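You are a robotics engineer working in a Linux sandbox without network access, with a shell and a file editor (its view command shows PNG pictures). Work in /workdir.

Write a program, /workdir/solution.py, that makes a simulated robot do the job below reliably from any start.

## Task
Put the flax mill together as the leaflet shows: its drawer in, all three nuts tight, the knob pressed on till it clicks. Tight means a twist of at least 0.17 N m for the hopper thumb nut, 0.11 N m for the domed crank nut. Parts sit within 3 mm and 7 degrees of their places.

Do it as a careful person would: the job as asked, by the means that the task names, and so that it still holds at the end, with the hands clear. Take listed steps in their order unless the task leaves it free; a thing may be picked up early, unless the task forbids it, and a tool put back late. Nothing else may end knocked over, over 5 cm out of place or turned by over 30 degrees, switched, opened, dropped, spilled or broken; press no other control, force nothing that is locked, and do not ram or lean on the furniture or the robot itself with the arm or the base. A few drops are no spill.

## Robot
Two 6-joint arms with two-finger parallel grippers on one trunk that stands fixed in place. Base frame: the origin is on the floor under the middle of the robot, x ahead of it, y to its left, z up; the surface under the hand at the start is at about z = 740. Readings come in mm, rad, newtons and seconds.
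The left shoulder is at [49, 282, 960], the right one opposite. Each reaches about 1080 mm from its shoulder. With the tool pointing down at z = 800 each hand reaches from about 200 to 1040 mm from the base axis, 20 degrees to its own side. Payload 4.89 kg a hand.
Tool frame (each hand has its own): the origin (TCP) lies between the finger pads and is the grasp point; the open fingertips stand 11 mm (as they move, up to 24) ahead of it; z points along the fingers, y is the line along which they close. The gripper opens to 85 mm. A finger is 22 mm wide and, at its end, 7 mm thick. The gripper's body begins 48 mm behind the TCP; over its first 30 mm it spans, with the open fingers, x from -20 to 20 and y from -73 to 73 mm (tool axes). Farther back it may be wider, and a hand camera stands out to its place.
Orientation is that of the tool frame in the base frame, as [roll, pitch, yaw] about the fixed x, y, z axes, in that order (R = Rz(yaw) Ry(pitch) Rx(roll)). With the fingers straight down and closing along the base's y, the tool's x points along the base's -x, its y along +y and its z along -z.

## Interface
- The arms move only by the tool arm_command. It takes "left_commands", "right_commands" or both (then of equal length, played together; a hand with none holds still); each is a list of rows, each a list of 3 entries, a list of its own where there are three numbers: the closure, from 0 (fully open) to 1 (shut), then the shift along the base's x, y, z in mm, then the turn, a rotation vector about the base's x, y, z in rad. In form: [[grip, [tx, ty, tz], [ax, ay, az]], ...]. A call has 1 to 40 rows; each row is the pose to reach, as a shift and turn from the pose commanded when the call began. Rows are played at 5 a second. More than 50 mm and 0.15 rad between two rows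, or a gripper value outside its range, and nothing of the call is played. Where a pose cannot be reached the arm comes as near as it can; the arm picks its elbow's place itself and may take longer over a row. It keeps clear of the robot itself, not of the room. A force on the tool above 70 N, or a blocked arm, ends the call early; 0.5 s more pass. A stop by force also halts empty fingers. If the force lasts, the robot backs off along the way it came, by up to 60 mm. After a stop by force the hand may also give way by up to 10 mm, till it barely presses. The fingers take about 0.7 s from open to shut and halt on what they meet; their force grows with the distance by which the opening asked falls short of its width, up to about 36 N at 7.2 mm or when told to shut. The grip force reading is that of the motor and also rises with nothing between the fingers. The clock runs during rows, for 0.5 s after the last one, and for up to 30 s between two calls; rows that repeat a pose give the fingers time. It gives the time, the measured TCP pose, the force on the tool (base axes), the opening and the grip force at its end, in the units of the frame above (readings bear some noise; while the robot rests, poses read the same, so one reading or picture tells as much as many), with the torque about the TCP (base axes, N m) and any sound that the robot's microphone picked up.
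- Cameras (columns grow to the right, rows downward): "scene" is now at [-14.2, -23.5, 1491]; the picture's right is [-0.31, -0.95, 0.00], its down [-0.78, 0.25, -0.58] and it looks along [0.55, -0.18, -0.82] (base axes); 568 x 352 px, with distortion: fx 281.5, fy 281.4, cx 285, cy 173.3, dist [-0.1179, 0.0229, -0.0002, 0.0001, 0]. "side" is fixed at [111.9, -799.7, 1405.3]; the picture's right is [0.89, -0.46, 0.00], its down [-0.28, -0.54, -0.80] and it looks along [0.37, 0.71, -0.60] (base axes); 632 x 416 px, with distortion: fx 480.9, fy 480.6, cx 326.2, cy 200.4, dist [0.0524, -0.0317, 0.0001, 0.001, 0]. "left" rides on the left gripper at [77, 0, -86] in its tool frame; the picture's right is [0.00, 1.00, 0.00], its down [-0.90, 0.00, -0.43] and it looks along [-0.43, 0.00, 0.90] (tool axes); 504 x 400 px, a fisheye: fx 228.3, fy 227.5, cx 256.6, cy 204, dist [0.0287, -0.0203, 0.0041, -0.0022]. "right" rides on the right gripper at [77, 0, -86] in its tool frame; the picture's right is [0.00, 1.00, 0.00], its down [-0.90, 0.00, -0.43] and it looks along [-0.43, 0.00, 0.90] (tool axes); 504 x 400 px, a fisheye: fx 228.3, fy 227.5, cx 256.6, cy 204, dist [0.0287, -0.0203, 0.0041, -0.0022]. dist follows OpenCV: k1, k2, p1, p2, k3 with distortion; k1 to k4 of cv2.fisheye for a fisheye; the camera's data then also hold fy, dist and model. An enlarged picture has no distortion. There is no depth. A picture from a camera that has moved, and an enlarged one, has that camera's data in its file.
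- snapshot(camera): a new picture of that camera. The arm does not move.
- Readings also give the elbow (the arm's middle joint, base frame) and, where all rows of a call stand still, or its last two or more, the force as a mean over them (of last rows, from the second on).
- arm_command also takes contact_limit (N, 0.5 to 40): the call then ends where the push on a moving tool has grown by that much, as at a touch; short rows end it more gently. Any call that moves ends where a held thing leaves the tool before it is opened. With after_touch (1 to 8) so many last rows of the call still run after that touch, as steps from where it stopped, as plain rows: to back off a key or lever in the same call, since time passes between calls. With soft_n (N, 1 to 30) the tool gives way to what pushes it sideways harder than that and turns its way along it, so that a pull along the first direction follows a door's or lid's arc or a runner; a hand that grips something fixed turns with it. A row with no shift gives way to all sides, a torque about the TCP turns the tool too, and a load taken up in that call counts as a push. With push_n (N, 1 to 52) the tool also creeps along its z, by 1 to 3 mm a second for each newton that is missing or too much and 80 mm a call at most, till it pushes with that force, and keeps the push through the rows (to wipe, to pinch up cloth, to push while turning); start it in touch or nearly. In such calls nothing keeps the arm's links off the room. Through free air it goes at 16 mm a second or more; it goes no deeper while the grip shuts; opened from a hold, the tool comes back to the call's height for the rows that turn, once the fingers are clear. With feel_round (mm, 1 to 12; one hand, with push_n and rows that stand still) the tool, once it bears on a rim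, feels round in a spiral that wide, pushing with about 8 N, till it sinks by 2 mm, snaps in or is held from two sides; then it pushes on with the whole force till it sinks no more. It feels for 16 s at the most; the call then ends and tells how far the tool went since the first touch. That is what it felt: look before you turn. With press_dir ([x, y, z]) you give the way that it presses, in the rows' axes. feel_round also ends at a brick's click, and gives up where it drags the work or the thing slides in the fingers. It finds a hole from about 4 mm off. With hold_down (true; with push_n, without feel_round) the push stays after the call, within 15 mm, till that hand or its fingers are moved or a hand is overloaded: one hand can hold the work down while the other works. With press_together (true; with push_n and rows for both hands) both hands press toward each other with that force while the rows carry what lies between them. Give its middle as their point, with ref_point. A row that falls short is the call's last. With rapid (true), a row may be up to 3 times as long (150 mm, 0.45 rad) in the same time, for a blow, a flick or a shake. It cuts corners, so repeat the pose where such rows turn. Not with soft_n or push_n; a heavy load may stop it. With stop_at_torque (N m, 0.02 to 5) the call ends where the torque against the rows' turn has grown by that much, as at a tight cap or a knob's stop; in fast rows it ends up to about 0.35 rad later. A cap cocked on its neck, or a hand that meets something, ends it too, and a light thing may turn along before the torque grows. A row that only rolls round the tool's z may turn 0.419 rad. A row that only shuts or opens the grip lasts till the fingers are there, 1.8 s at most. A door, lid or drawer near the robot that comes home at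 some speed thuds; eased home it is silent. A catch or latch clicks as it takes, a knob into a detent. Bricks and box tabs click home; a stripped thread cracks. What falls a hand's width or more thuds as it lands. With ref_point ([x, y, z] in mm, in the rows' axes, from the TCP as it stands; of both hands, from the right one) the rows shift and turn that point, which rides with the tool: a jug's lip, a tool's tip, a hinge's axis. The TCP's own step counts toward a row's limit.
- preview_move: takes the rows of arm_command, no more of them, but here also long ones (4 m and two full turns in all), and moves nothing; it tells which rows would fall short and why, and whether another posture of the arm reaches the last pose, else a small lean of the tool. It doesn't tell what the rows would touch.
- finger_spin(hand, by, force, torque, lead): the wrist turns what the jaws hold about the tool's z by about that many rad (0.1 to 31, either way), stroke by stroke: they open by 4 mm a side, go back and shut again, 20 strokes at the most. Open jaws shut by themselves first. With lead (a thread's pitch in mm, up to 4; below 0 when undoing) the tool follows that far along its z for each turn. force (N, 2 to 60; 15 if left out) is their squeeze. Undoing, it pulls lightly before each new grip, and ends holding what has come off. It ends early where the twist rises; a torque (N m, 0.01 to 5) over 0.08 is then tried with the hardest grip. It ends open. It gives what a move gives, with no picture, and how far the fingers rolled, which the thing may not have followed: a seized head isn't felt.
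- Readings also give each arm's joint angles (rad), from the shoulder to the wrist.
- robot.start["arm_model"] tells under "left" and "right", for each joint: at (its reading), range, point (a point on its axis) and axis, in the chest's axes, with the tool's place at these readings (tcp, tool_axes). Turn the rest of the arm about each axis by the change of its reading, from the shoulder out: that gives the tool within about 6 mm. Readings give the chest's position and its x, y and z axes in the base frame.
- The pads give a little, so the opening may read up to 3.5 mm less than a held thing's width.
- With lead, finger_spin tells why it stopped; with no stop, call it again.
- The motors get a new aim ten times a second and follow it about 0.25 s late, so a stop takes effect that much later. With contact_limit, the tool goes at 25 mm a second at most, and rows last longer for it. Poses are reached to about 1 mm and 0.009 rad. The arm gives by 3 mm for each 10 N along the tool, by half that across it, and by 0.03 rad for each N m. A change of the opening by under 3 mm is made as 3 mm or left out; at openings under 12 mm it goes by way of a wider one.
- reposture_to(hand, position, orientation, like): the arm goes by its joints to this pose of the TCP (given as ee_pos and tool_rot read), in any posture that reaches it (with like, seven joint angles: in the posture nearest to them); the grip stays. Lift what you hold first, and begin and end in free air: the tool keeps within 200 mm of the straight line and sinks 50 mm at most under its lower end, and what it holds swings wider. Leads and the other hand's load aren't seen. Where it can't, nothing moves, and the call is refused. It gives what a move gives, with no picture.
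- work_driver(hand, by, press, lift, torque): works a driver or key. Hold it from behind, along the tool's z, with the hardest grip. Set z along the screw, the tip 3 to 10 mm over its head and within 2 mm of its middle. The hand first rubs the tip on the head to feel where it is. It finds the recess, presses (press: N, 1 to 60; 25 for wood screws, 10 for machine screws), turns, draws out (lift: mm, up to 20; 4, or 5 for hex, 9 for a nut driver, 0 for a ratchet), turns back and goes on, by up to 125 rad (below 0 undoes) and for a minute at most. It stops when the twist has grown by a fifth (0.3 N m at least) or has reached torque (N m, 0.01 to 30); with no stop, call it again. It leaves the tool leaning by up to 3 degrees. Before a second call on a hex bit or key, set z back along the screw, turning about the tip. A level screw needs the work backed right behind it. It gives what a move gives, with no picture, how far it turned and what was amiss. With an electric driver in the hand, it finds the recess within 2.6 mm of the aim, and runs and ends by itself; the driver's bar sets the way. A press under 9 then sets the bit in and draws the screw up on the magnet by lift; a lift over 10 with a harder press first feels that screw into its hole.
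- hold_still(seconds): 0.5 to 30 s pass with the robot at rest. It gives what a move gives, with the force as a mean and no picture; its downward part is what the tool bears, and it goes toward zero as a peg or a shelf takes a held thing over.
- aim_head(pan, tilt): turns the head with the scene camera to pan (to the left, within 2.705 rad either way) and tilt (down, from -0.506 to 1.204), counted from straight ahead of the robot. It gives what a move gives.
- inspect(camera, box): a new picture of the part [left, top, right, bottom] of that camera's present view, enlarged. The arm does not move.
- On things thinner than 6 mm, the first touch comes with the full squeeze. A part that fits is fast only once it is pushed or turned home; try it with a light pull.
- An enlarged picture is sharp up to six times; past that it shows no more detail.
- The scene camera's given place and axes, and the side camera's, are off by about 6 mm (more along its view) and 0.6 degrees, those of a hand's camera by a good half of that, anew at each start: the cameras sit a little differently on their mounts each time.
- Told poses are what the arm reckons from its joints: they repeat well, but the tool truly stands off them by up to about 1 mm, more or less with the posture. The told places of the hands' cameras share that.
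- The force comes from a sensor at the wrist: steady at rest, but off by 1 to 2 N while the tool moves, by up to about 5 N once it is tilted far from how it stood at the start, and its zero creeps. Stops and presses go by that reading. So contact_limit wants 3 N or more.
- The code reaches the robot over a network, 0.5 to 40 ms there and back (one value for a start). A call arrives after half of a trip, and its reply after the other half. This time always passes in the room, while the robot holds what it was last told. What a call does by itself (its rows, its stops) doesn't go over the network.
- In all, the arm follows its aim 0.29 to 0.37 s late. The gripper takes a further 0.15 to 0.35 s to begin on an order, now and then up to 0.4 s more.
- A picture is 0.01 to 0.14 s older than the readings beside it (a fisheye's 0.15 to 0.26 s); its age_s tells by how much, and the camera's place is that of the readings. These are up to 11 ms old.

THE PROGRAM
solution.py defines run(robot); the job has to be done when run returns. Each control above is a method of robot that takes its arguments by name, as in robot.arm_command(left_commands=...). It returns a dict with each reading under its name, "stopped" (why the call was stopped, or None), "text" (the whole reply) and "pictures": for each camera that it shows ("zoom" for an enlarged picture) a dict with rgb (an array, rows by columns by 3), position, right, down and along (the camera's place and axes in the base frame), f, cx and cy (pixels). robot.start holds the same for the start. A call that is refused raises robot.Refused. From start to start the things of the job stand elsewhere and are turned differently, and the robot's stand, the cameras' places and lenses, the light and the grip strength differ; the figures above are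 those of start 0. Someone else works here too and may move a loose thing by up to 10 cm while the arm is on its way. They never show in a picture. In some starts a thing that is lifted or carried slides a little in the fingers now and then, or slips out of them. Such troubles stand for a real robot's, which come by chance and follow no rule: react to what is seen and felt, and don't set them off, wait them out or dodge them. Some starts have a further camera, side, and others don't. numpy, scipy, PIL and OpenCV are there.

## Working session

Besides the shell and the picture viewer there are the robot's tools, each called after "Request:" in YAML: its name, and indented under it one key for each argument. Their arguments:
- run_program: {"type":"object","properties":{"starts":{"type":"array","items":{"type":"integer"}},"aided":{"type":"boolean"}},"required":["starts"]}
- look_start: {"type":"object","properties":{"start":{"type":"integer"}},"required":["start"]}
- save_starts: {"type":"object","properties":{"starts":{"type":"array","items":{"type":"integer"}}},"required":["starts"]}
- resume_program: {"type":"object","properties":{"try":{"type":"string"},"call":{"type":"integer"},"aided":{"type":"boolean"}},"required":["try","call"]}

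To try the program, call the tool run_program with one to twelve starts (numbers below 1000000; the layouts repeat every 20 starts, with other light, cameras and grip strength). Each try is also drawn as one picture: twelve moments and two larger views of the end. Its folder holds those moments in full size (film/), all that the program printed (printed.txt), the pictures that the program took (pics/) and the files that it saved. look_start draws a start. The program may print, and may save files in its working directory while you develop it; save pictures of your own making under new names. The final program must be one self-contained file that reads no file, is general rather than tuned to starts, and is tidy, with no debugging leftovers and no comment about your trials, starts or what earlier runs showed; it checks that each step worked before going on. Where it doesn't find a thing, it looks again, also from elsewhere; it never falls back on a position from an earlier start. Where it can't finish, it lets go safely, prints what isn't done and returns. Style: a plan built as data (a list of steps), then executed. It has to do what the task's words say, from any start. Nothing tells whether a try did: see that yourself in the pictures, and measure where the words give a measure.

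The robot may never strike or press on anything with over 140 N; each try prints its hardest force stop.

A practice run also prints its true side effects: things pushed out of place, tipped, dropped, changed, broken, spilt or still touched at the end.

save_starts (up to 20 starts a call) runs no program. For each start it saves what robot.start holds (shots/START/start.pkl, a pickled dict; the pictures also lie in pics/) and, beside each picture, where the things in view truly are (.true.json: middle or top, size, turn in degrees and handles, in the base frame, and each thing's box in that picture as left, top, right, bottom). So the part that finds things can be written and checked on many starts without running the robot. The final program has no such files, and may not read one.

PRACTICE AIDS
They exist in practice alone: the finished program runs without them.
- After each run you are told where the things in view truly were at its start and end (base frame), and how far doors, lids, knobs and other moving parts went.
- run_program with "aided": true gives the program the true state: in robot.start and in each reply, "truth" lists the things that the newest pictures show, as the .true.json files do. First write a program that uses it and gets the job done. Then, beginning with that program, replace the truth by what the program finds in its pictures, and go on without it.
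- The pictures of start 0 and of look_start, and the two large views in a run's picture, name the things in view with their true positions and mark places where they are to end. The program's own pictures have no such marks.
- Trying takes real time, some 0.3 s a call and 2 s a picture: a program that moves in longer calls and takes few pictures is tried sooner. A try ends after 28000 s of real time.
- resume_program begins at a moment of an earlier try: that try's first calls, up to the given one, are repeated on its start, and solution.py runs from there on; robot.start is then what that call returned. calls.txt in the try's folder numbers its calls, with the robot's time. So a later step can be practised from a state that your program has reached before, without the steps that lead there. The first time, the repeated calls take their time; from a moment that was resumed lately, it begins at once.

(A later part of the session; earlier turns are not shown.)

```bash
cd /workdir && cat src/e_bench.py
```

```text
# ---------------------------------------------------------------- finding, fetching and carrying

FOUND, SEEN = 0.2, 0.25
FINE = (0.8, 0.5, 0.4, 0.3)


def opening_for(width):
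    return max(width + 14, 26)


def resting(shape, hold, width):
    """The tool pose that sets a held shape on the table at the origin, as upright as the hand can."""
    x, _, z = hold[:3, 2] if abs(hold[1, 2]) < 0.9 else -hold[:3, 1]
    for pitch in np.linspace(np.clip(np.arctan2(x, -z), -1.15, 1.15), 0, 14):
        tool = DOWN @ turn(y=pitch)
        tool = shift(*-apply(tool @ hold, shape.middle)[:2], TABLE - lowest([(shape, tool @ hold)])) @ tool
        tips, wrist = (lowest([body]) - TABLE for body in gripper(tool, width))
        if tips > -1.5 and wrist > 6:
            break
    return shift(z=max(0, 1 - tips)) @ tool


def pinches(thing):
    """The ways to close level fingers on a thing as it lies: merit, tool pose and the width there."""
    pitches = np.r_[0, np.outer([0.25, 0.5, 0.65, 0.8, 0.95, 1.1], [1, -1]).ravel()]
    for point, width, lines in PINCHES[thing.kind]:
        level = [line for line in lines @ thing.frame[:3, :3].T if abs(line[2]) < 0.25]
        for (x, y, _), pitch, depth, aside in product(level, pitches, (6, 2), (0, -7, 7)):
            tool = pose(apply(thing.frame, point), np.arctan2(-x, y)) @ DOWN @ turn(y=pitch)
            tool = tool @ shift(aside, 0, depth - fingertip(width))
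            tips, wrist = (lowest([body]) - TABLE for body in gripper(tool, width))
            if tips > 1.2 and wrist > 6:
                hold = inv(tool) @ thing.frame
                rest = resting(thing.shape, hold, width)
                left_over = tilt_of(rest @ hold) + 0.02 * (lowest([(thing.shape, rest @ hold)]) - TABLE)
                leaning = pitch ** 2 + tilt_of(rest @ DOWN) ** 2
                yield 0.2 * depth - 0.15 * abs(aside) - 2 * leaning - 20 * left_over, tool, width


class Bench:
    """The two hands and what is known of the things on the table."""

    TILES = [(u, v, u + 140, v + 140) for u in (126, 246) for v in (0, 120)]

    def __init__(self, robot):
        self.hands = [Hand(robot, 'left'), Hand(robot, 'right')]
        self.things = {kind: Thing(kind) for kind in SHAPES}
        self.things['second thumb nut'] = Thing('thumb nut')
        self.leaflet, self.body = self.things['leaflet'], self.things['body']
        self.body.fitted = True
        self.survey, self.missed, self.refusal = None, [], robot.Refused

    def bodies(self, *but):
        """The (shape, pose) pairs of the things that stand in a known place."""
        but = [*but, *(hand.load for hand in self.hands)]
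        return [(t.shape, t.frame) for t in self.things.values() if t.frame is not None and t not in but]

    def leaflet_bodies(self):
        return self.bodies(*self.loose(), *self.fitted())

    def loose(self):
        held = [hand.load for hand in self.hands]
        return [t for t in self.things.values() if not t.fitted and t is not self.leaflet and t not in held]

    def fitted(self):
        return [t for t in self.things.values() if t.fitted]

    def mill(self):
        """The shape of the body with all that is on it so far, in the body's frame."""
        fitted = self.fitted()
        if len(fitted) == 1:
            return self.body.shape
        return joined([(t.shape, inv(self.body.frame) @ t.frame) for t in fitted])

    def mill_is_at(self, frame):
        change = frame @ inv(self.body.frame)
        for thing in self.fitted():
            thing.frame = change @ thing.frame

    def other(self, hand):
        return self.hands[hand is self.hands[0]]

    def hand_for(self, *places):
        return min(self.hands, key=lambda hand: max(hand.strain(p) for p in places))

    def taker(self, thing, *places):
        """The hand that is to handle a thing at some places."""
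        return self.hand_for(*places)

    # ---- moving

    def over_loose(self):
        """A height that clears the loose parts wherever they are."""
        return TABLE + 18 + max([25] + [t.shape.high[2] for t in self.loose()])

    def over_all(self):
        return max([self.over_loose()] + [t.top + 15 for t in self.fitted() if t.frame is not None])

    def above(self, hand, tool):
        return hand.lifted(tool, self.over_all())

    def route(self, hand, goal):
        """The corners of a way up, across and down to a goal. A load stays low while the way is free."""
        def across(start, end, height):
            ends = hand.lifted(start, height), hand.lifted(end, height)
            lack = max(0, height - min(lowest(hand.bodies(tool)) for tool in hand.way(*ends)))
            return [shift(z=lack) @ tool for tool in (ends[0], *hand.way(*ends))]

        def is_free(tool, obstacles, margin):
            return clearance(hand.bodies(tool), obstacles, margin) >= margin

        corners = [hand.aim]
        if hand.load:
            way = across(hand.aim, shift(z=TABLE - goal[2, 3]) @ goal, self.over_loose())
            free = list(takewhile(lambda tool: is_free(tool, self.bodies(*self.loose()), 25), way))
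            corners += free[:1] + free[-1:]
        if apart(corners[-1], goal) > 1 or norm(rotation_between(corners[-1], goal)) > 0.02:
            for extra in range(0, 241, 30):
                way = [shift(z=extra) @ tool for tool in across(corners[-1], goal, self.over_all())]
                if all(is_free(tool, self.leaflet_bodies(), 10) for tool in way[1:-1]):
                    break
            corners += [way[0], way[-1]]
        return [b for a, b in zip(corners, corners[1:]) if min(norm(b - a), norm(b - goal)) > 0.5] + [goal]

    def travel(self, hand, goal, opening=None, rest=2):
        hand.move(*self.route(hand, goal), opening=opening, rest=rest)

    def first_reached(self, hand, options):
        """The first of a few options, each led by a tool pose, that the arm can get to, or None."""
        return next((option for option in islice(options, 6) if hand.reaches(*self.route(hand, option[0]))), None)

    def park(self, hand):
        place = pose([400, 500 * hand.sign, TABLE + 350]) @ DOWN
        if apart(hand.tool, place) > 20:
            self.travel(hand, place, rest=0)

    def use(self, hand):
        self.park(self.other(hand))
        return hand

    # ---- surveying

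    def overlook(self, x=520, y=240):
        """A view of the table by each hand."""
        for hand in sorted(self.hands, key=lambda hand: hand.sign * hand.tool[1, 3]):
            station = pose([x, y * hand.sign, TABLE + 450]) @ DOWN
            lifted = shift(z=(station - hand.aim)[2, 3] * 0.6) @ hand.aim
            hand.move(lifted, station, opening=None if hand.load else 85, rest=2)
        views = [hand.pictures(self.TILES) for hand in self.hands]
        for view in views:
            chart = Chart(view, view.eye[:2] - [120, 220], view.eye[:2] + [220, 220], TABLE, 4)
            view.camera.cast = view.camera.cast + np.median(chart.hues[chart.known], 0)
        return views

    def find_mill(self, views):
        self.survey = Survey(views)
        score, frame = match(views, self.leaflet.shape, shift(700, 0, TABLE), 250, 0.45, finest=2.5)
        self.leaflet.frame = frame if score > 0.15 else None
        taken = self.leaflet_bodies()
        if self.body.frame is None:
            spots = self.survey.spots(self.body.shape, taken, 2)
            score, frame = best_of([self.survey.test(self.body, spot, taken) for spot in spots])
            self.body.frame = frame if score > FOUND else None
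        else:
            score, frame = match(views, self.mill(), self.body.frame, 12, 0.1, taken=taken, finest=1.0)
            if score < SEEN:
                score, frame = match(views, self.mill(), self.body.frame, 120, 1.5, taken=taken, finest=1.0)
            if score > FOUND:
                self.mill_is_at(frame)
        return score > FOUND

    def find_among(self, things, spots):
        """Shares some spots out among things. A spot where a close look missed a thing counts for less."""
        def merit(thing, score, frame):
            place = apply(frame, thing.shape.middle)
            return score * 0.6 ** sum(kind == thing.kind and norm(place - p) < 20 for kind, p in self.missed)

        tried, places = [], []
        for spot in spots:
            found = [self.survey.test(thing, spot, self.bodies()) for thing in things]
            place = np.mean([apply(frame, thing.shape.middle) for thing, (_, frame) in zip(things, found)], 0)
            if len(things) == 1 or all(norm(place - other) > 15 for other in places):
                tried.append(found)
                places.append(place)
        merits = np.array([[merit(thing, *pair) for thing, pair in zip(things, found)] for found in tried])
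        for j, k in zip(*linear_sum_assignment(merits.reshape(len(tried), len(things)), maximize=True)):
            things[k].frame = tried[j][k][1] if tried[j][k][0] > FOUND else None

    def find_parts(self):
        """Finds the loose parts that are not where they were known to be, the large ones first."""
        for thing in self.loose():
            if thing.frame is not None:
                views, others = self.survey.nearest(thing.middle), self.bodies(thing)
                if match(views, thing.shape, thing.frame, 4, 0.05, others)[0] < SEEN:
                    thing.frame = None
        missing = [t for t in self.loose() if t.frame is None]
        for thing in missing:
            if thing.kind not in BRASS:
                most = 2 if thing.shape.radius > 40 else 12
                self.find_among([thing], self.survey.spots(thing.shape, self.bodies(), most))
        brass = [t for t in missing if t.kind in BRASS]
        if brass:
            self.find_among(brass, self.survey.spots(SHAPES['bush'], self.bodies(), 2 * len(brass) + 1))
        return [t for t in missing if t.frame is None]

    def look_round(self, views=None):
        """Looks where everything is; from further places, and for fallen parts, if something is missing."""
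        views = views or self.overlook() + self.overlook(660, 150)
        for station in ((420, 430), (720, 430), None):
            missing = self.find_parts() if self.find_mill(views) else [self.body]
            if not missing or not station:
                return
            for thing in missing:
                thing.fallen = not thing.fitted
            views = views + self.overlook(*station)

    def miss(self, thing):
        """Forgets the place of a thing that a close look does not show there."""
        self.missed.append((thing.kind, thing.middle))
        thing.frame, thing.fallen = None, True
        return Trouble(f'the {thing.kind} is not where it was')

    def set_up_camera(self, hand):
        """Calibrates a hand's camera on the body; gives how much like the slot each long side looks."""
        self.use(hand)
        frame, views = self.body.frame, []
        sides = [frame @ pose([0, 0, 135], yaw) @ shift(-60) @ DOWN for yaw in (-pi / 2, pi / 2)]
        sides = [s if hand.can_turn_to(s) else turn_about(s, -0.3 * np.sign(hand.wrist(s))) for s in sides]
        sides.sort(key=lambda tool: abs(hand.wrist(tool)))
        high = [pose(frame[:3, 3] + [20, y * hand.sign, 330]) @ DOWN for y in (110, -70)]
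        for tool in high + sides:
            self.travel(hand, self.cleared(hand, self.workable(hand, tool)), opening=85)
            views.append(hand.look(apply(frame, [0, 0, 70]), 115))
        frame = calibrate(views, self.body.shape, frame)
        if min(scan([view], self.body.shape, [frame], 0, 0.7)[0] for view in views) < 0.3:
            hand.camera.mount = np.eye(4)
            raise Trouble('the body does not look the same from all sides')
        self.body.frame = frame
        return np.array([match(views[2:], SLOT, frame @ turn(z=yaw), 0.5, 0, [(self.body.shape, frame)], finest=0.7)[0]
                         for yaw in (0, pi)])

    def workable(self, hand, tool):
        """A pose drawn toward the middle of the table till the arm can stand there."""
        while hand.strain(wrist_point(tool)) > hand.REACH:
            tool = shift(*10 * unit([600, 0] - tool[:2, 3])) @ tool
        return tool

    def cleared(self, hand, tool):
        """A pose raised till the hand is well clear of everything."""
        while clearance(hand.bodies(tool) + gripper(tool, 85), self.bodies()) < 10:
            tool = shift(z=15) @ tool
        return tool

    # ---- looking closely

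    def vantage(self, hand, thing, eyes=()):
        """A pose with a good view of a thing, from another side than the eyes had."""
        def merit(tool):
            ray = (tool @ LENS)[:3, 3] - thing.middle
            seen = visible(apply(thing.frame, thing.shape.points[::7]), thing.middle + ray, self.bodies(thing))
            news = sum(min(norm(unit(ray) - unit(eye - thing.middle)), 0.6) for eye in eyes)
            return 10 * seen.mean() + 8 * news - norm(ray) / 50 - 0.3 * abs(hand.wrist(tool) - hand.wrist(hand.tool))

        tools = [self.workable(hand, pose(thing.middle, k * pi / 6) @ DOWN) for k in range(12)]
        tools = [self.cleared(hand, hand.lifted(t, self.over_loose() + 25)) for t in tools if hand.can_turn_to(t)]
        ahead = [t for t in tools if apply(inv(t), thing.middle)[0] > -40] or tools
        return max(ahead, key=merit)

    def examine(self, thing):
        """Looks at a loose thing from two sides, to tell just where and which way up it lies."""
        hand = self.use(min(self.hands, key=lambda hand: norm(thing.middle[:2] - hand.base)))
        size, others, views, found = norm(thing.shape.high - thing.shape.low) / 2, self.bodies(thing), [], []
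        reach = 16 + 0.6 * size * thing.fallen
        for _ in range(2):
            self.travel(hand, self.vantage(hand, thing, [view.eye for view in views]), 85)
            views.append(hand.look(thing.middle, size + reach))
        for (shape, laid), yaw in product(thing.postures, (0, pi)):
            frame = pose([*thing.middle[:2], TABLE], yaw) @ shift(*-shape.middle[:2])
            score, frame = match(views, shape, frame, reach, pi / 2, others)
            frame = refine(views, shape, frame, (2, 2, 0, 0, 0, 0.1 * bool(shape.period)), FINE, others) @ laid
            found.append((score * (1 + 0.15 * frame[:2, 2] @ thing.frame[:2, 2]), frame))
        score, frame = best_of(found)
        if score < SEEN:
            raise self.miss(thing)
        thing.frame = frame
        thing.fallen = not thing.upright
        return found

    def sight(self, hand, thing, reach):
        """Measures where an upright thing stands, and makes sure that it is what it was taken for."""
        shape, others = thing.shape, self.bodies(thing)
        view = hand.look(thing.middle, max(shape.radius, shape.high[2] * 0.35) + reach + 4)
        swing = pi if shape.radius < 40 and reach > 5 else max(0.02 * reach, 6 / shape.radius * (shape.radius < 40))
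        score, frame = match([view], shape, thing.frame, reach, swing, others)
        if thing.kind in BRASS:
            def merit(other):
                fit = match([view], other.shape, frame, 5, 0, others)[0]
                return fit * len(view.edges(other.shape, frame, others)[0]) ** 0.25

            truly = max([thing] + [t for t in self.loose() if t.kind in BRASS and t.kind != thing.kind], key=merit)
            if truly is not thing and match([view], truly.shape, frame, 5, 0, others)[0] > SEEN:
                thing.frame, truly.frame = truly.frame, frame
                thing.fallen, truly.fallen = truly.fallen, False
                return False
        if score < SEEN:
            raise self.miss(thing)
        if thing.kind == 'ring':
            turns = [turn_about(frame, angle) for angle in np.arange(0, pi, 0.05)]
            frame = scan([view], Shape(*RING_LUGS), turns, 0, 0.3, [*others, (Shape(*RING_WALL), frame)])[1]
        thing.frame = refine([view], shape, frame, (2, 2, 0, 0, 0, 0.1 * bool(shape.period)), FINE, others)
        return True

    def sight_mill(self, hand):
        """Measures where the mill stands; gives the view."""
        mill, frame = self.mill(), self.body.frame
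        others = self.bodies(*self.fitted())
        view = hand.look(apply(frame, [0, 0, 0.4 * mill.high[2] + 50]), 95)
        score, frame = best_of([match([view], mill, frame, reach, reach / 160, others, finest=0.6) for reach in (1, 8)])
        if score < FOUND:
            raise Trouble('the mill is not where it was')
        self.mill_is_at(refine([view], mill, frame, (2, 2, 0, 0, 0, 0.03), (1.2, 0.8, 0.6), others))
        return view

    def look_at_load(self, hand):
        shape = hand.load.shape
        return hand.look(hand.load.middle, max(shape.radius, shape.high[2] * 0.4) + 12, with_load=False)

    def note_hold(self, hand, view, frame):
        hand.load.frame, hand.hold, hand.pictured = frame, inv(hand.tool) @ frame, inv(view.frame) @ frame

    def sight_load(self, hand):
        """Measures how the load sits in the fingers now; it may have slid or swung between the pads."""
        shape, view = hand.load.shape, self.look_at_load(hand)
        before, step = view.frame @ hand.pictured, max(0.3, shape.radius / 120)
        pads = hand.tool @ shift(z=fingertip(hand.opening) - 5)
        frame = refine([view], shape, before, (0.3, 0.4, 0.3, 0.002, 0.01, 0.003), FINE, pivot=pads)
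        score = scan([view], shape, [frame], 0, step)[0]
        if score < 0.8 * hand.pictured_score:
            slides = [pads @ shift(z=z) @ turn(y=a) @ inv(pads) @ before
                      for z in range(-2, 13) for a in np.arange(-0.5, 0.51, 0.0625)]
            slid = scan([view], shape, slides, max(1.2, shape.radius / 8), 2 * step)[1]
            slid = refine([view], shape, slid, (1, 0.7, 2, 0.002, 0.1, 0.01), (1.5, 1) + FINE, pivot=pads)
            slid_score = scan([view], shape, [slid], 0, step)[0]
            if slid_score > 1.25 * score:
                frame, score = slid, slid_score
        if score > 0.5 * hand.pictured_score:
            self.note_hold(hand, view, frame)
        if score <= 0.5 * hand.pictured_score or tilt_of(DOWN @ hand.hold) > 0.25:
            raise Trouble(f'the {hand.load.kind} sits askew in the fingers')
        return norm((frame - before)[:3, 3]), 100 * score

    # ---- taking and leaving

    def grasp_for(self, hand, thing, merit=lambda hold: 0):
        """The tool pose and the opening with which an upright thing is best taken from above, or None.

        Merit rates the thing's pose in the tool frame for what is to be done with it."""
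        grip, others = GRIPS[thing.kind], self.bodies(thing)
        top = apply(thing.frame, [[*grip.at, thing.shape.high[2]]])
        options = []
        for tool in grip.tools():
            hold, tool = inv(tool), thing.frame @ tool
            if hand.can_work_at(tool):
                for opening in (opening_for(grip.width), grip.width + 8)[thing is self.body:]:
                    gap = clearance(gripper(tool, opening), others, 8)
                    if gap > 5:
                        break
                if gap > 1.5:
                    in_view = visible(top, (tool @ LENS)[:3, 3], others)[0]
                    effort = abs(hand.wrist(tool) - hand.wrist(hand.tool)) + abs(hand.wrist(tool))
                    options.append((gap + 0.3 * opening + 5 * in_view - 0.5 * effort + merit(hold), tool, opening))
        options.sort(key=lambda option: -option[0])
        return self.first_reached(hand, (option[1:] for option in options if np.isfinite(option[0])))

    def pick(self, hand, thing, merit):
        """Takes an upright thing from above, after two looks; tells whether it could be taken so."""
        for reach in (16, 5):
            grasp = self.grasp_for(hand, thing, merit)
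            if not grasp:
                self.move_aside(thing)
                return False
            tool, opening = grasp
            hover = shift(z=thing.top + 8 - tool[2, 3] + fingertip(opening)) @ tool
            far = self.cleared(hand, self.workable(hand, self.above(hand, hover) @ shift(-20)))
            self.travel(hand, far if reach > 5 else hover, opening)
            if not self.sight(hand, thing, reach):
                return False
        if not thing.shape.period:
            thing.frame = pose(thing.frame[:3, 3], yaw_of(hand.tool))
        grip = GRIPS[thing.kind]
        self.grab(hand, thing, min((thing.frame @ t for t in grip.tools()), key=lambda t: norm((t - tool)[:3, :3])))
        view = self.look_at_load(hand)
        frame = match([view], thing.shape, thing.frame, 3, 0.3 if thing.shape.radius < 20 else 0.04)[1]
        frame = refine([view], thing.shape, frame, (2, 2, 0, 0, 0, 0.05 * bool(thing.shape.period)), FINE)
        self.note_hold(hand, view, frame)
        hand.pictured_score = scan([view], thing.shape, [frame], 0, max(0.3, thing.shape.radius / 120))[0]
        return True

    def grab(self, hand, thing, tool, width=None, slack=3.5):
        """Comes straight down to a tool pose and shuts the fingers on a thing."""
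        width = width or GRIPS[thing.kind].width
        over = shift(z=max(0, hand.aim[2, 3] - tool[2, 3] - 4)) @ tool
        if hand.move(over, tool, contact_limit=5) and hand.tool[2, 3] > tool[2, 3] + 2.5:
            thing.fallen = not thing.fitted
            raise Trouble(f'the fingers met something on the way down to the {thing.kind}')
        hand.open(0)
        if not -slack < hand.opening - width < slack:
            hand.open(opening_for(max(width, hand.opening)))
            thing.fallen = not thing.fitted
            raise Trouble(f'the fingers did not close on the {thing.kind}')
        hand.load, hand.load_width, hand.hold = thing, hand.opening, inv(hand.tool) @ thing.frame

    def release(self, hand, spare=10):
        hand.open(max(hand.opening + spare, 20))

    def keep_clear(self):
        """The (shape, pose) pairs of the room that loose things must stay out of."""
        return []

    def move_aside(self, thing):
        """Takes a thing however it can be had, and puts it down in the open, as upright as can be.

        A fallen thing that turns out to stand upright is left where it is."""
        was_fallen = thing.fallen
        self.examine(thing)
        if was_fallen and not thing.fallen:
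            return
        ways = sorted(pinches(thing), key=lambda way: -way[0])
        hands = sorted(self.hands, key=lambda hand: norm(thing.middle[:2] - hand.base))
        for margin, hand in product((5, 1.5), hands):
            roomy = ((tool, width) for merit, tool, width in ways if (margin < 5 or merit > ways[0][0] - 4)
                     and hand.can_work_at(tool) and self.has_room(thing, tool, opening_for(width), margin))
            way = self.first_reached(self.use(hand), roomy)
            if way:
                tool, width = way
                self.travel(hand, shift(z=thing.top + 30 - tool[2, 3]) @ tool, opening_for(width))
                self.grab(hand, thing, tool, width, 12 if thing.kind == 'ring' else 5)
                return self.put_down(hand)
        raise Trouble(f'there is no room for the fingers at the {thing.kind}')

    def has_room(self, thing, tool, opening, margin):
        hand = gripper(tool, opening)
        return (clearance(hand, self.bodies(thing), margin) >= margin
                and clearance(hand, [(thing.shape, thing.frame)], 1) >= 1)

    def free_spots(self, hand):
        """Tool poses and places for the load on the bare table, the nearest first, where it can be had again."""
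        thing, rest = hand.load, resting(hand.load.shape, hand.hold, hand.opening)
        r = thing.shape.radius + 25 + (0 if tilt_of(rest @ hand.hold) < 0.1 else 25)
        halo = Shape(Lathe('', [(r, 0), (r, 40), (max(r, 55), 41), (max(r, 70), 140)]))
        places = np.array([(x, y, TABLE) for x in range(280, 760, 20) for y in range(-500, 501, 20)], float)
        places = places[self.survey.from_edge(places) > r + 30]
        obstacles = self.bodies() + self.keep_clear()
        for place in sorted(places, key=lambda p: norm(p[:2] - thing.middle[:2])):
            taker = self.taker(thing, place, self.body.middle)
            handy = max(taker.strain(place), hand.strain(place)) < hand.REACH - 150
            if handy and clearance([(halo, shift(*place))], obstacles, 3) > 2:
                tools = [pose([*place[:2], 0], k * pi / 4) @ rest for k in range(8)]
                for tool in sorted(tools, key=lambda tool: abs(abs(hand.wrist(tool)) - pi / 2)
                                   + 0.2 * abs(hand.wrist(tool) - hand.wrist(hand.tool))):
                    if hand.can_work_at(tool) and clearance(gripper(tool, hand.opening + 14), self.bodies()) > 10:
                        yield tool, place
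                        break

    def put_down(self, hand):
        spot = self.first_reached(hand, self.free_spots(hand))
        if not spot:
            raise Trouble(f'there is no room to put the {hand.load.kind} down')
        tool = spot[0]
        self.travel(hand, shift(z=16) @ tool, rest=0)
        hand.move(shift(z=-10) @ tool, contact_limit=4)
        thing = hand.load
        self.release(hand, 14)
        thing.settle()
        hand.move(self.above(hand, hand.aim))
```

```bash
cd /workdir && sed -n 1,300p src/f_job.py
```

```text
# ---------------------------------------------------------------- the assembly

@dataclass(frozen=True)
class Seat:
    """Where a part goes: its place in the body's frame, the part that takes it, how far above that
    place it may first touch, and the twists that may help it in. A kept part stays in the fingers."""
    place: tuple
    host: str
    lead: float
    twists: tuple = ()
    kept: bool = False


# How far a fitted part may stand turned, and its play along and about its own axes.
HOST_PLAY = {
    'spindle': (0, (0.3, 0.3, 0, 0.015, 0.015, 0.03)),
    'bush': (0, (1, 1, 0, 0, 0, 0)),
    'crank': (0.35, (0.4, 0.4, 0.3, 0.02, 0.02, 0.1)),
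}
MOUTH = shift(y=-144, z=12.8)
HOME = shift(y=-52, z=12)
CRANK_HEIGHT, KNOB_ON_CRANK = 152.5, (CRANK_ARM, 0, 9.7)
# The crank is loose on its square: how far it hangs down when bare, under its nut, and when pressed.
DROOP_BARE, DROOP_HELD, DROOP_PRESSED = 0.22, 0.06, 0.18


class Job(Bench):

    def __init__(self, robot):
        super().__init__(robot)
        self.drawer, self.crank, self.knob = (self.things[name] for name in ('drawer', 'crank', 'knob'))
        self.turner = None

    def get_bearings(self):
        """Finds the body, calibrates both cameras on it, tells its front from its back, finds the rest."""
        self.body.frame = None
        views = self.overlook() + self.overlook(660, 150)
        if not self.find_mill(views):
            raise Trouble('the body is not to be seen')
        front, back = sum(self.set_up_camera(hand) for hand in self.hands)
        if abs(front - back) < 0.1:
            raise Trouble('the slot is not to be seen')
        self.body.frame = self.body.frame @ turn(z=pi * (back > front))
        self.look_round(views)

    def taker(self, thing, *places):
        return self.turner if self.turner and thing.kind == 'domed nut' else self.hand_for(*places)

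    def fetch(self, thing, goal, merit):
        """Picks a thing up with a hand that also reaches the goal; gives that hand."""
        for _ in range(8):
            if thing.frame is None:
                raise Trouble(f'the {thing.kind} is not to be seen')
            hand = self.taker(thing, thing.middle, goal)
            if thing.fallen or max(hand.strain(thing.middle), hand.strain(goal)) > hand.REACH:
                self.move_aside(thing)
            elif self.pick(self.use(hand), thing, lambda hold: merit(hand, hold)):
                return hand
        raise Trouble(f'the {thing.kind} could not be picked up')

    def nearest_hand(self, thing):
        return self.use(min(self.hands, key=lambda hand: apart(hand.tool, thing.frame)))

    def take_hold(self, thing):
        """Has a hand hold the body or a part that is on it; gives that hand."""
        for hand in self.hands:
            if hand.load is thing:
                return hand
        hand = self.use(self.taker(thing, thing.middle))
        grasp = self.grasp_for(hand, thing)
        if not grasp:
            raise Trouble(f'there is no room for the fingers at the {thing.kind}')
        tool, opening = grasp
        offside = inv(thing.frame) @ tool
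        self.travel(hand, self.above(hand, tool) @ shift(-35), opening)
        self.sight_mill(hand)
        hand.move(self.above(hand, thing.frame @ offside), shift(z=25) @ thing.frame @ offside)
        self.grab(hand, thing, thing.frame @ offside)
        return hand

    # ---- the drawer

    def setback(self):
        """How far the body has to go backward for the drawer to come in past the leaflet."""
        for back in range(0, 181, 5):
            frame = self.body.frame @ shift(y=back)
            past_leaflet = clearance([(LANE, frame)], self.leaflet_bodies()) > (12 if back else 5)
            if past_leaflet and apply(frame, [0, -133, 0])[0] > 240:
                return back
        raise Trouble('there is no room for the drawer in front of the body')

    def keep_clear(self):
        """The room that loose things must stay out of: the drawer's way in, and the body's way back."""
        if self.drawer.fitted:
            return []
        back = self.setback()
        frames = [self.body.frame @ shift(y=y) for y in np.linspace(0, back, 3)]
        return [(LANE, frames[-1])] + [(self.body.shape, frame) for frame in frames if back]

    def make_room(self):
        for _ in range(20):
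            room = self.keep_clear()
            in_the_way = [t for t in self.loose() if t.frame is not None
                          and clearance([(t.shape, t.frame)], room[t is self.drawer:]) < 6]
            if in_the_way:
                self.move_aside(max(in_the_way, key=lambda t: t.top))
            elif self.setback():
                self.draw_body_back()
            else:
                return
        raise Trouble('the way to the slot stays blocked')

    def draw_body_back(self):
        """Takes the body by the wall of its pocket and slides it backward."""
        hand = self.take_hold(self.body)
        hand.move(self.body.frame @ shift(y=self.setback()) @ inv(hand.hold), contact_limit=25)
        self.release(hand, 8)
        self.body.settle()
        hand.move(self.above(hand, hand.aim), rest=2)
        self.sight_mill(hand)

    def drawer_out(self):
        """How far the drawer stands out of its home."""
        return -(inv(self.body.frame @ HOME) @ self.drawer.frame)[1, 3]

    def start_drawer(self):
        def merit(hand, hold):
            tool = self.body.frame @ shift(y=-4) @ MOUTH @ inv(hold)
            fits = hand.can_work_at(tool) and clearance(gripper(tool, 70), self.bodies(self.drawer)) > 4
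            return 6 * (hold[0, 1] < 0) if fits else -np.inf

        def before_slot(x, y, z):
            return self.body.frame @ shift(x, y, z) @ MOUTH @ inv(hand.hold)

        self.make_room()
        hand = self.fetch(self.drawer, (self.body.frame @ MOUTH)[:3, 3], merit)
        self.inspect_host(hand, self.body, self.body.frame @ shift(y=-4) @ MOUTH)
        self.travel(hand, before_slot(0, -7, 75), rest=0)
        if hand.move(before_slot(0, -7, 0), contact_limit=4, rest=2):
            raise Trouble('something lies in front of the slot')
        for x, z in ((0, 0), (0, 1.2), (0, -1), (1.2, 0), (-1.2, 0), (0, 2.4)):
            self.sight_load(hand)
            hand.move(before_slot(x, -3, z), before_slot(x, 56, z), contact_limit=6)
            if self.drawer_out() < 47:
                self.release(hand, 14)
                self.drawer.frame, self.drawer.fitted = self.body.frame @ shift(y=-self.drawer_out()) @ HOME, True
                return
            hand.move(before_slot(x, -7, z), rest=2)
        raise Trouble('the drawer does not go into the slot')

    def push_drawer_home(self):
        """Pushes on the drawer's brass pull with shut fingers."""
        def pusher(out, yaw):
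            return self.body.frame @ HOME @ pose([0, -out - 39, 12 + fingertip(0)], yaw) @ DOWN

        def merit(yaw):
            tool = pusher(start, yaw)
            return 9 * hand.can_turn_to(tool) + clearance(gripper(tool, 0), self.bodies(), 5) + yaw / 6

        hand, start = self.nearest_hand(self.drawer), self.drawer_out() + 7
        yaw = max((-pi / 2, pi / 2), key=merit)
        self.travel(hand, self.above(hand, pusher(start, yaw)), rest=0)
        hand.open(0)
        hand.move(shift(z=25) @ pusher(start, yaw))
        if hand.move(pusher(start, yaw), contact_limit=5):
            raise Trouble('something lies in front of the drawer')
        hand.move(pusher(-3, yaw), contact_limit=5)
        out = max((inv(self.body.frame) @ (pusher(0, yaw) - hand.tool))[1, 3], 0)
        self.drawer.frame = self.body.frame @ shift(y=-out) @ HOME
        hand.move(pusher(out + 5, yaw), self.above(hand, pusher(out + 28, yaw)), rest=2)
        hand.open(60)
        view = self.sight_mill(hand)
        self.drawer.frame = match([view], self.drawer.shape, self.drawer.frame, 6, 0, self.bodies(self.drawer))[1]
        if self.drawer_out() > 1.8:
            raise Trouble('the drawer is not home yet')
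        self.drawer.frame = self.body.frame @ HOME

    # ---- parts that go on from above

    def inspect_host(self, hand, host, seat):
        """Brings the load over its seat, a little to one side, and measures the mill and the host."""
        def outlook(offset):
            tool = hover @ shift(*offset)
            own, eye = hand.bodies(tool), (tool @ LENS)[:3, 3]
            if clearance(own, self.bodies()) < 8 or not hand.can_turn_to(tool) or hand.strain(wrist_point(tool)) > most:
                return -1
            points = apply(host.frame, host.shape.edges(apply(inv(host.frame), eye))[0][:, 0])
            seen = visible(points, eye, [own[0], own[2], *self.bodies()])
            return np.sqrt(seen @ (1 + 3 * (points[:, 2] > host.top - 12))) * (1 - norm(offset) / 400)

        hover = self.above(hand, seat @ inv(hand.hold))
        most = max(hand.REACH, hand.strain(wrist_point(hover)))
        offsets = product((-150, -80, -35, 0, 30), (0, 50, -50, 110, -110))
        self.travel(hand, hover @ shift(*max(offsets, key=outlook)))
        view, shape = self.sight_mill(hand), host.shape
        if host is self.body:
            self.mill_is_at(refine([view], shape, host.frame, (1, 1, 0, 0, 0, 0.02), FINE, self.bodies(host)))
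        else:
            swing, play = HOST_PLAY[host.kind]
            view = hand.look(apply(host.frame, [*shape.middle[:2], shape.high[2] - 10]), shape.radius + 10)
            frame = match([view], shape, host.frame, 1.5, swing, self.bodies(host), pivot=(0, 0, 0))[1]
            host.frame = refine([view], shape, frame, play, FINE, self.bodies(host))

    def seats(self, thing, seat):
        """The upright poses in which a part may sit on its seat."""
        host, period = self.things[seat.host], thing.shape.period
        place = apply(self.body.frame, seat.place)
        if thing is self.knob:
            place = apply(host.frame, [CRANK_ARM, 0, host.shape.high[2]]) - [0, 0, seat.lead]
        elif host is not self.body:
            place[:2] = apply(host.frame, [0, 0, host.shape.high[2]])[:2]
        if thing is self.crank:
            return [pose(place, self.crank_bearing() + wrap(yaw_of(host.frame) - self.crank_bearing(), pi / 2))]
        first = self.crank_bearing() if thing.kind == 'spindle' else yaw_of(self.body.frame)
        return [pose(place, first + yaw) for yaw in np.arange(0, 2 * pi - 0.01, period or pi / 12)]

    def put_on(self, name, seat):
        def rating(hand, hold, frame):
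            tool = frame @ inv(hold)
            if not hand.can_turn_to(tool):
                return -np.inf
            gap = clearance(gripper(tool, GRIPS[thing.kind].width + 10), self.bodies(thing, host), 6)
            return gap - 0.5 * abs(hand.wrist(tool) - (hand.wrist(hand.tool) if hand.load else 0))

        def merit(hand, hold):
            return max(rating(hand, hold, frame) for frame in self.seats(thing, seat)) if thing.shape.period else 0

        thing, host = self.things[name], self.things[seat.host]
        first = self.seats(thing, seat)[0]
        if thing.fallen and self.is_seated(self.use(self.hand_for(first[:3, 3])), thing, first):
            return
        hand = self.fetch(thing, first[:3, 3], merit)
        if thing.kind.endswith('nut'):
            start = self.stroke(hand, thing, first)[0] - 0.15
            goal = min(self.seats(thing, seat), key=lambda frame: abs(hand.wrist(frame @ inv(hand.hold)) - start))
        else:
            goal = max(self.seats(thing, seat), key=lambda frame: rating(hand, hand.hold, frame))
        for _ in range(3):
            self.inspect_host(hand, host, goal)
            goal = min(self.seats(thing, seat), key=lambda frame: abs(wrap(yaw_of(frame) - yaw_of(goal))))
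            if self.lower(hand, goal, seat):
                thing.fitted = True
                return seat.kept or self.leave(hand, pose(goal[:3, 3], yaw_of(thing.frame)))
        raise Trouble(f'the {name} does not go down to its place')

    def lower(self, hand, goal, seat):
        """Lowers the load onto its seat, feeling for it if need be; tells whether it got all the way down."""
        def tool(z, yaw=0.0):
            return shift(z=z) @ goal @ turn(z=yaw) @ inv(hand.hold)

        def height():
            return (hand.load.frame - goal)[2, 3]

        hand.move(tool(max(height() - 2, seat.lead + 9)), tool(seat.lead + 9), rest=2)
        self.sight_load(hand)
        hand.move(tool(seat.lead + 3), tool(-3), contact_limit=5)
        for yaw in seat.twists:
            if height() > 2:
                hand.move(shift(z=2) @ hand.aim, tool(height() + 2, yaw))
                hand.move(tool(-3, yaw), contact_limit=5)
        if height() > 2:
            hand.move(hand.aim, rest=2, push_n=6, feel_round=3)
            hand.rise(-height() - 3, contact_limit=5)
        return height() < 2

    def leave(self, hand, frame):
        """Lets go of a part that is on its seat, and makes sure that it stays there."""
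        thing = hand.load
        self.release(hand)
        if not self.is_seated(hand, thing, frame):
            raise Trouble(f'the {thing.kind} is not to be seen in its place')

    def is_seated(self, hand, thing, frame):
        """Looks for a part in a pose on the mill, from two sides if need be; notes it as fitted if it is there."""
        elsewhere, eyes = None if thing.fitted else thing.frame, []
        thing.frame = self.crank_pose(yaw_of(frame), DROOP_BARE) if thing is self.crank else frame
        for _ in range(2):
            self.travel(hand, self.vantage(hand, thing, eyes))
            view = hand.look(thing.middle, max(thing.shape.radius, thing.shape.high[2] * 0.35) + 10)
            score, seen = match([view], thing.shape, thing.frame, 2.5, 0.25, self.bodies(thing), pivot=(0, 0, 0))
            thing.fitted, thing.fallen = score > FOUND, score <= FOUND
            if thing.fitted:
                thing.frame = self.crank_pose(yaw_of(seen), DROOP_BARE) if thing is self.crank else frame
                return True
            eyes.append(view.eye)
        thing.frame = elsewhere
        return False

    # ---- nuts

    def crank_bearing(self):
        """Where the crank is to point: at the hand that will hold it while the other turns the domed nut."""
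        def bearing(turner):
            x, y = self.other(turner).base - self.body.middle[:2]
            return np.arctan2(y, x)

        def strain(turner):
            nut = self.things['domed nut']
```

```bash
cd /workdir && sed -n 300,560p src/f_job.py
```

```text
            nut = self.things['domed nut']
            to_nut = 0 if nut.frame is None else min(turner.strain(nut.middle), turner.REACH)
            return max(self.other(turner).strain(wrist_point(self.fork(bearing(turner)))),
                       turner.strain(self.body.middle), to_nut)

        self.turner = self.turner or min(self.hands, key=strain)
        return bearing(self.turner)

    def crank_pose(self, yaw, droop):
        hub = pose(apply(self.body.frame, [0, 0, CRANK_HEIGHT]), yaw)
        return hub @ shift(11.5) @ turn(y=droop) @ shift(-11.5)

    def fork(self, yaw):
        """The tool pose at which open fingers stand on both sides of the end of a crank at a bearing."""
        return self.crank_pose(yaw, 0) @ pose([66, 0, -6.5], pi) @ DOWN @ turn(y=-0.68) @ shift(z=-23)

    def stroke(self, hand, nut, frame):
        """The wrist angles from which and to which a hand can turn a nut clockwise without touching."""
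        grip = GRIPS[nut.kind]
        tool = shift(*frame[:3, 3]) @ shift(z=-Screwing.DEPTH) @ grip.tools()[0]
        if nut.kind == 'domed nut':
            others = gripper(self.fork(yaw_of(self.crank.frame)), 36) + self.bodies(*self.fitted())
        else:
            others = self.bodies(nut, self.body)
        wrists = np.arange(-hand.WRIST_RANGE + 0.1, hand.WRIST_RANGE - 0.05, 0.06)
        free = [clearance(gripper(turn_about(tool, w - hand.wrist(tool)), grip.width + 8), others, 4) > 1.5
                for w in wrists]
        bounds = np.flatnonzero(np.diff(np.r_[0, free, 0])).reshape(-1, 2)
        first, last = max(bounds, key=lambda b: b[1] - b[0], default=(0, 0))
        if last - first < 12:
            raise Trouble(f'there is no room to turn the {nut.kind}')
        return wrists[last - 1], wrists[first]

    def tighten(self, name, twist):
        nut = self.things[name]
        hand = self.take_hold(nut)
        Screwing(hand, nut, *self.stroke(hand, nut, nut.frame)).run(twist)

    def tighten_on_crank(self, name, twist):
        """Tightens a nut on the spindle while the other hand keeps the crank from going round."""
        blocker, fork = self.other(self.take_hold(self.things[name])), self.fork(yaw_of(self.crank.frame))
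        self.travel(blocker, fork @ shift(z=-70), 36, rest=0)
        try:
            if blocker.move(fork, contact_limit=6):
                raise Trouble('the fingers do not get round the crank')
            self.tighten(name, twist)
        finally:
            blocker.move(fork @ shift(z=-70), contact_limit=15)
        self.crank.frame = self.crank_pose(yaw_of(self.crank.frame), DROOP_HELD)

    # ---- the knob

    def crank_is_at(self, bearing):
        """Notes how far the crank, with the knob on its pin, stands turned from the body's length."""
        yaw = yaw_of(self.body.frame) + bearing
        self.crank.frame = self.crank_pose(yaw, DROOP_HELD)
        self.knob.frame = self.crank.frame @ pose(KNOB_ON_CRANK, yaw_of(self.knob.frame) - yaw)

    def swing_crank(self):
        """Leads the crank round by its knob till it lies along the body."""
        def bearing():
            x, y, _ = apply(inv(self.body.frame), self.knob.frame[:3, 3])
            return np.arctan2(y, x)

        hand, rows = self.take_hold(self.knob), []
        for angle in np.linspace(bearing(), 0, int(abs(bearing()) / 0.12) + 2):
            self.crank_is_at(angle)
            rows.append((hand.closure, self.knob.frame @ inv(hand.hold)))
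        hand.play(rows + rows[-1:], contact_limit=10)
        self.release(hand)
        self.crank_is_at(bearing())
        if abs(bearing()) > 0.05:
            raise Trouble('the crank does not follow')

    def press_on(self, thing, axis, most, enough=lambda: False):
        """Presses on a part with shut fingers, a little more each time up to a force, and eases off.

        The fingers give way to whatever does not push along the axis."""
        hand = self.nearest_hand(thing)
        top = apply(thing.frame, [0, 0, thing.shape.high[2]])
        tool = pose(top + [0, 0, fingertip(0)], yaw_of(hand.tool)) @ DOWN
        self.travel(hand, shift(z=16) @ tool, rest=0)
        hand.open(0)
        unloaded = hand.force
        if not hand.move(shift(z=-14) @ tool, contact_limit=3):
            raise Trouble(f'the fingers do not meet the {thing.kind}')
        for _ in range(30):
            push = hand.force - unloaded
            if not enough() and push[2] < most:
                aside = np.clip(Hand.GIVE * (push - push @ axis * axis)[:2], -0.6, 0.6)
                hand.move(shift(*aside, -1.5) @ hand.aim, contact_limit=30)
        hand.play([(hand.closure, shift(z=z) @ hand.aim) for z in np.cumsum(np.linspace(0.4, 1.6, 22))])

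    def press_knob(self):
        def clicked():
            return any(sound in hand.heard for hand in self.hands for sound in ('snap', 'click'))

        if not clicked():
            self.press_on(self.knob, self.crank_pose(yaw_of(self.crank.frame), DROOP_PRESSED)[:3, 2], 40, clicked)
        if not clicked():
            raise Trouble('the knob did not click')

    def level_crank(self):
        """A press on the knob leaves the crank hanging low; a light one on the nut brings it back up."""
        self.press_on(self.things['domed nut'], self.body.frame[:3, 2], 7)

    # ---- ending and beginning again

    def finish(self):
        hand = self.nearest_hand(self.knob)
        hand.move(self.above(hand, hand.aim), rest=2)
        self.sight_mill(hand)
        self.park(hand)

    def let_go(self):
        """Opens fingers that are shut on the mill, lifts both hands, and puts down what they carry."""
        for hand in self.hands:
            clamped = hand.opening > 3 and hand.closure > closure_for(hand.opening - 3)
            if hand.load.fitted if hand.load else clamped:
                self.release(hand)
            hand.move(self.above(hand, hand.aim), contact_limit=30)
        for hand in self.hands:
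            if hand.load:
                hand.load.fallen = True
                self.put_down(self.use(hand))

    def start_afresh(self, thoroughly):
        """Frees the hands and looks where everything is now."""
        self.let_go()
        if thoroughly:
            for thing in self.loose():
                thing.frame = None
        if self.body.frame is not None:
            self.look_round()

    def withdraw(self):
        for action in (self.let_go, *(partial(self.park, hand) for hand in self.hands)):
            with suppress(Trouble, self.refusal):
                action()


class Screwing:
    """Turns a nut down its thread, stroke by stroke, between two angles of the wrist."""

    PITCH, DEPTH, MOST_TURNS = 1.0, 6.0, 10

    def __init__(self, hand, nut, start, end):
        self.hand, self.nut, self.start, self.end = hand, nut, start, end
        self.width = GRIPS[nut.kind].width
        self.shut, self.open = closure_for(self.width - 8), closure_for(self.width + 7.5)
        self.turns = 0.0

    def left(self, tool):
        return self.hand.wrist(tool) - self.end

    def roll(self, rows, closure, angle):
        """Adds rows that turn the hand clockwise by an angle; shut fingers follow the thread down."""
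        n = int(abs(angle) / Hand.ROW_ROLL) + 1
        turns = angle / (2 * pi) * (closure != self.open)
        sink = turns * self.PITCH * ((self.nut.frame - rows[-1][1] @ self.hand.hold)[2, 3] < self.DEPTH)
        for _ in range(n):
            rows.append((closure, rows[-1][1] @ shift(z=sink / n) @ turn(z=angle / n)))
        self.turns += turns

    def regrip(self, rows):
        rows.append((self.open, rows[-1][1]))
        self.roll(rows, self.open, self.hand.wrist(rows[-1][1]) - self.start)
        rows.append((self.shut, rows[-1][1]))

    def catch_thread(self):
        """Makes the first stroke about the nut's axis, and then brings the hand onto that axis."""
        hand, axis = self.hand, self.hand.hold[:3, 3]
        hand.move(shift(z=-0.3) @ turn_about(hand.aim, -np.clip(self.left(hand.aim), 0, 2), axis), stop_at_torque=0.12)
        hand.open(self.width + 7.5)
        hand.move(shift(*(apply(hand.aim, axis) - hand.aim[:3, 3])[:2]) @ hand.aim)

    def spin(self):
        """Makes a few quick strokes; tells whether the twist rose."""
        hand = self.hand
        rows = [(self.open, shift(*np.clip(Hand.GIVE * hand.force[:2], -1, 1)) @ hand.aim)]
        while len(rows) + 2 * (self.start - self.end) / Hand.ROW_ROLL + 4 < Hand.ROWS or len(rows) == 1:
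            self.regrip(rows)
            self.roll(rows, self.shut, self.left(rows[-1][1]))
        return hand.play(rows, stop_at_torque=0.11)

    def pull_tight(self, twist):
        """Goes on in short steps, feeling the twist after each; tells whether the nut is tight."""
        hand, felt = self.hand, [0.0]
        while len(felt) < (30 if max(felt) > 0.1 else 9):
            rows = [(1.0, hand.aim)]
            if len(felt) == 1 or self.left(hand.aim) < 0.1:
                self.regrip(rows)
                del rows[0]
            self.roll(rows, 1.0, 0.05 if felt[-1] > twist - 0.08 else 0.1)
            hand.play(rows)
            felt.append(hand.torque[2])
            if sum(f > twist + 0.05 for f in felt) == 2:
                return True
        return False

    def run(self, twist):
        self.catch_thread()
        while not ((self.spin() or self.turns > self.MOST_TURNS) and self.pull_tight(twist)):
            if self.turns > self.MOST_TURNS + 2 or 'crack' in self.hand.heard:
                raise Trouble(f'the {self.nut.kind} does not get tight')
        self.hand.open(self.width + 9)
        self.nut.frame = shift(z=-self.DEPTH) @ self.nut.frame


# ---------------------------------------------------------------- the plan

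@dataclass(frozen=True)
class Step:
    what: str
    action: object
    details: tuple = ()


PLAN = [
    Step('find the parts', Job.get_bearings),
    Step('start the drawer in its slot', Job.start_drawer),
    Step('push the drawer home', Job.push_drawer_home),
    Step('seat the burr ring', Job.put_on, ('ring', Seat((0, 0, 68), 'body', 12, twists=(0.07, -0.07)))),
    Step('stand the spindle in the ring', Job.put_on, ('spindle', Seat((0, 0, 68), 'body', 22))),
    Step('put the hopper on', Job.put_on, ('hopper', Seat((0, 0, 80), 'body', 92))),
    Step('start the first thumb nut', Job.put_on, ('thumb nut', Seat((STUDS[0], 0, 92), 'body', 7, kept=True))),
    Step('tighten the first thumb nut', Job.tighten, ('thumb nut', 0.17)),
    Step('start the second thumb nut', Job.put_on, ('second thumb nut', Seat((STUDS[1], 0, 92), 'body', 7, kept=True))),
    Step('tighten the second thumb nut', Job.tighten, ('second thumb nut', 0.17)),
    Step('put the flanged bush in', Job.put_on, ('bush', Seat((0, 0, 121), 'spindle', 51))),
    Step('put the cover on', Job.put_on, ('cover', Seat((0, 0, 132), 'bush', 40))),
    Step('put the spacer collar on', Job.put_on, ('collar', Seat((0, 0, 142), 'spindle', 30))),
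    Step('put the crank on', Job.put_on,
         ('crank', Seat((0, 0, CRANK_HEIGHT), 'spindle', 19.5, twists=(0.25, -0.25, 0.5, -0.5, 0.75)))),
    Step('start the domed nut', Job.put_on, ('domed nut', Seat((0, 0, 168), 'spindle', 4, kept=True))),
    Step('tighten the domed nut', Job.tighten_on_crank, ('domed nut', 0.11)),
    Step('set the knob on its pin', Job.put_on, ('knob', Seat((CRANK_ARM, 0, 163), 'crank', 14.5, kept=True))),
    Step('swing the crank to where the leaflet shows it', Job.swing_crank),
    Step('press the knob till it clicks', Job.press_knob),
    Step('level the crank', Job.level_crank),
    Step('take the hands away', Job.finish),
]
ATTEMPTS = 9


def run(robot):
    job = Job(robot)
    for k, step in enumerate(PLAN):
        for attempt in range(ATTEMPTS):
            try:
                if attempt:
                    job.start_afresh(thoroughly=attempt % 3 == 0)
                step.action(job, *step.details)
                print(f'Done: {step.what}.')
                break
            except (Trouble, robot.Refused) as trouble:
                print(f'Trying to {step.what}: {trouble}.')
        else:
            job.withdraw()
            print('Not done: ' + '; '.join(s.what for s in PLAN[k:]) + '.')
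            return
```

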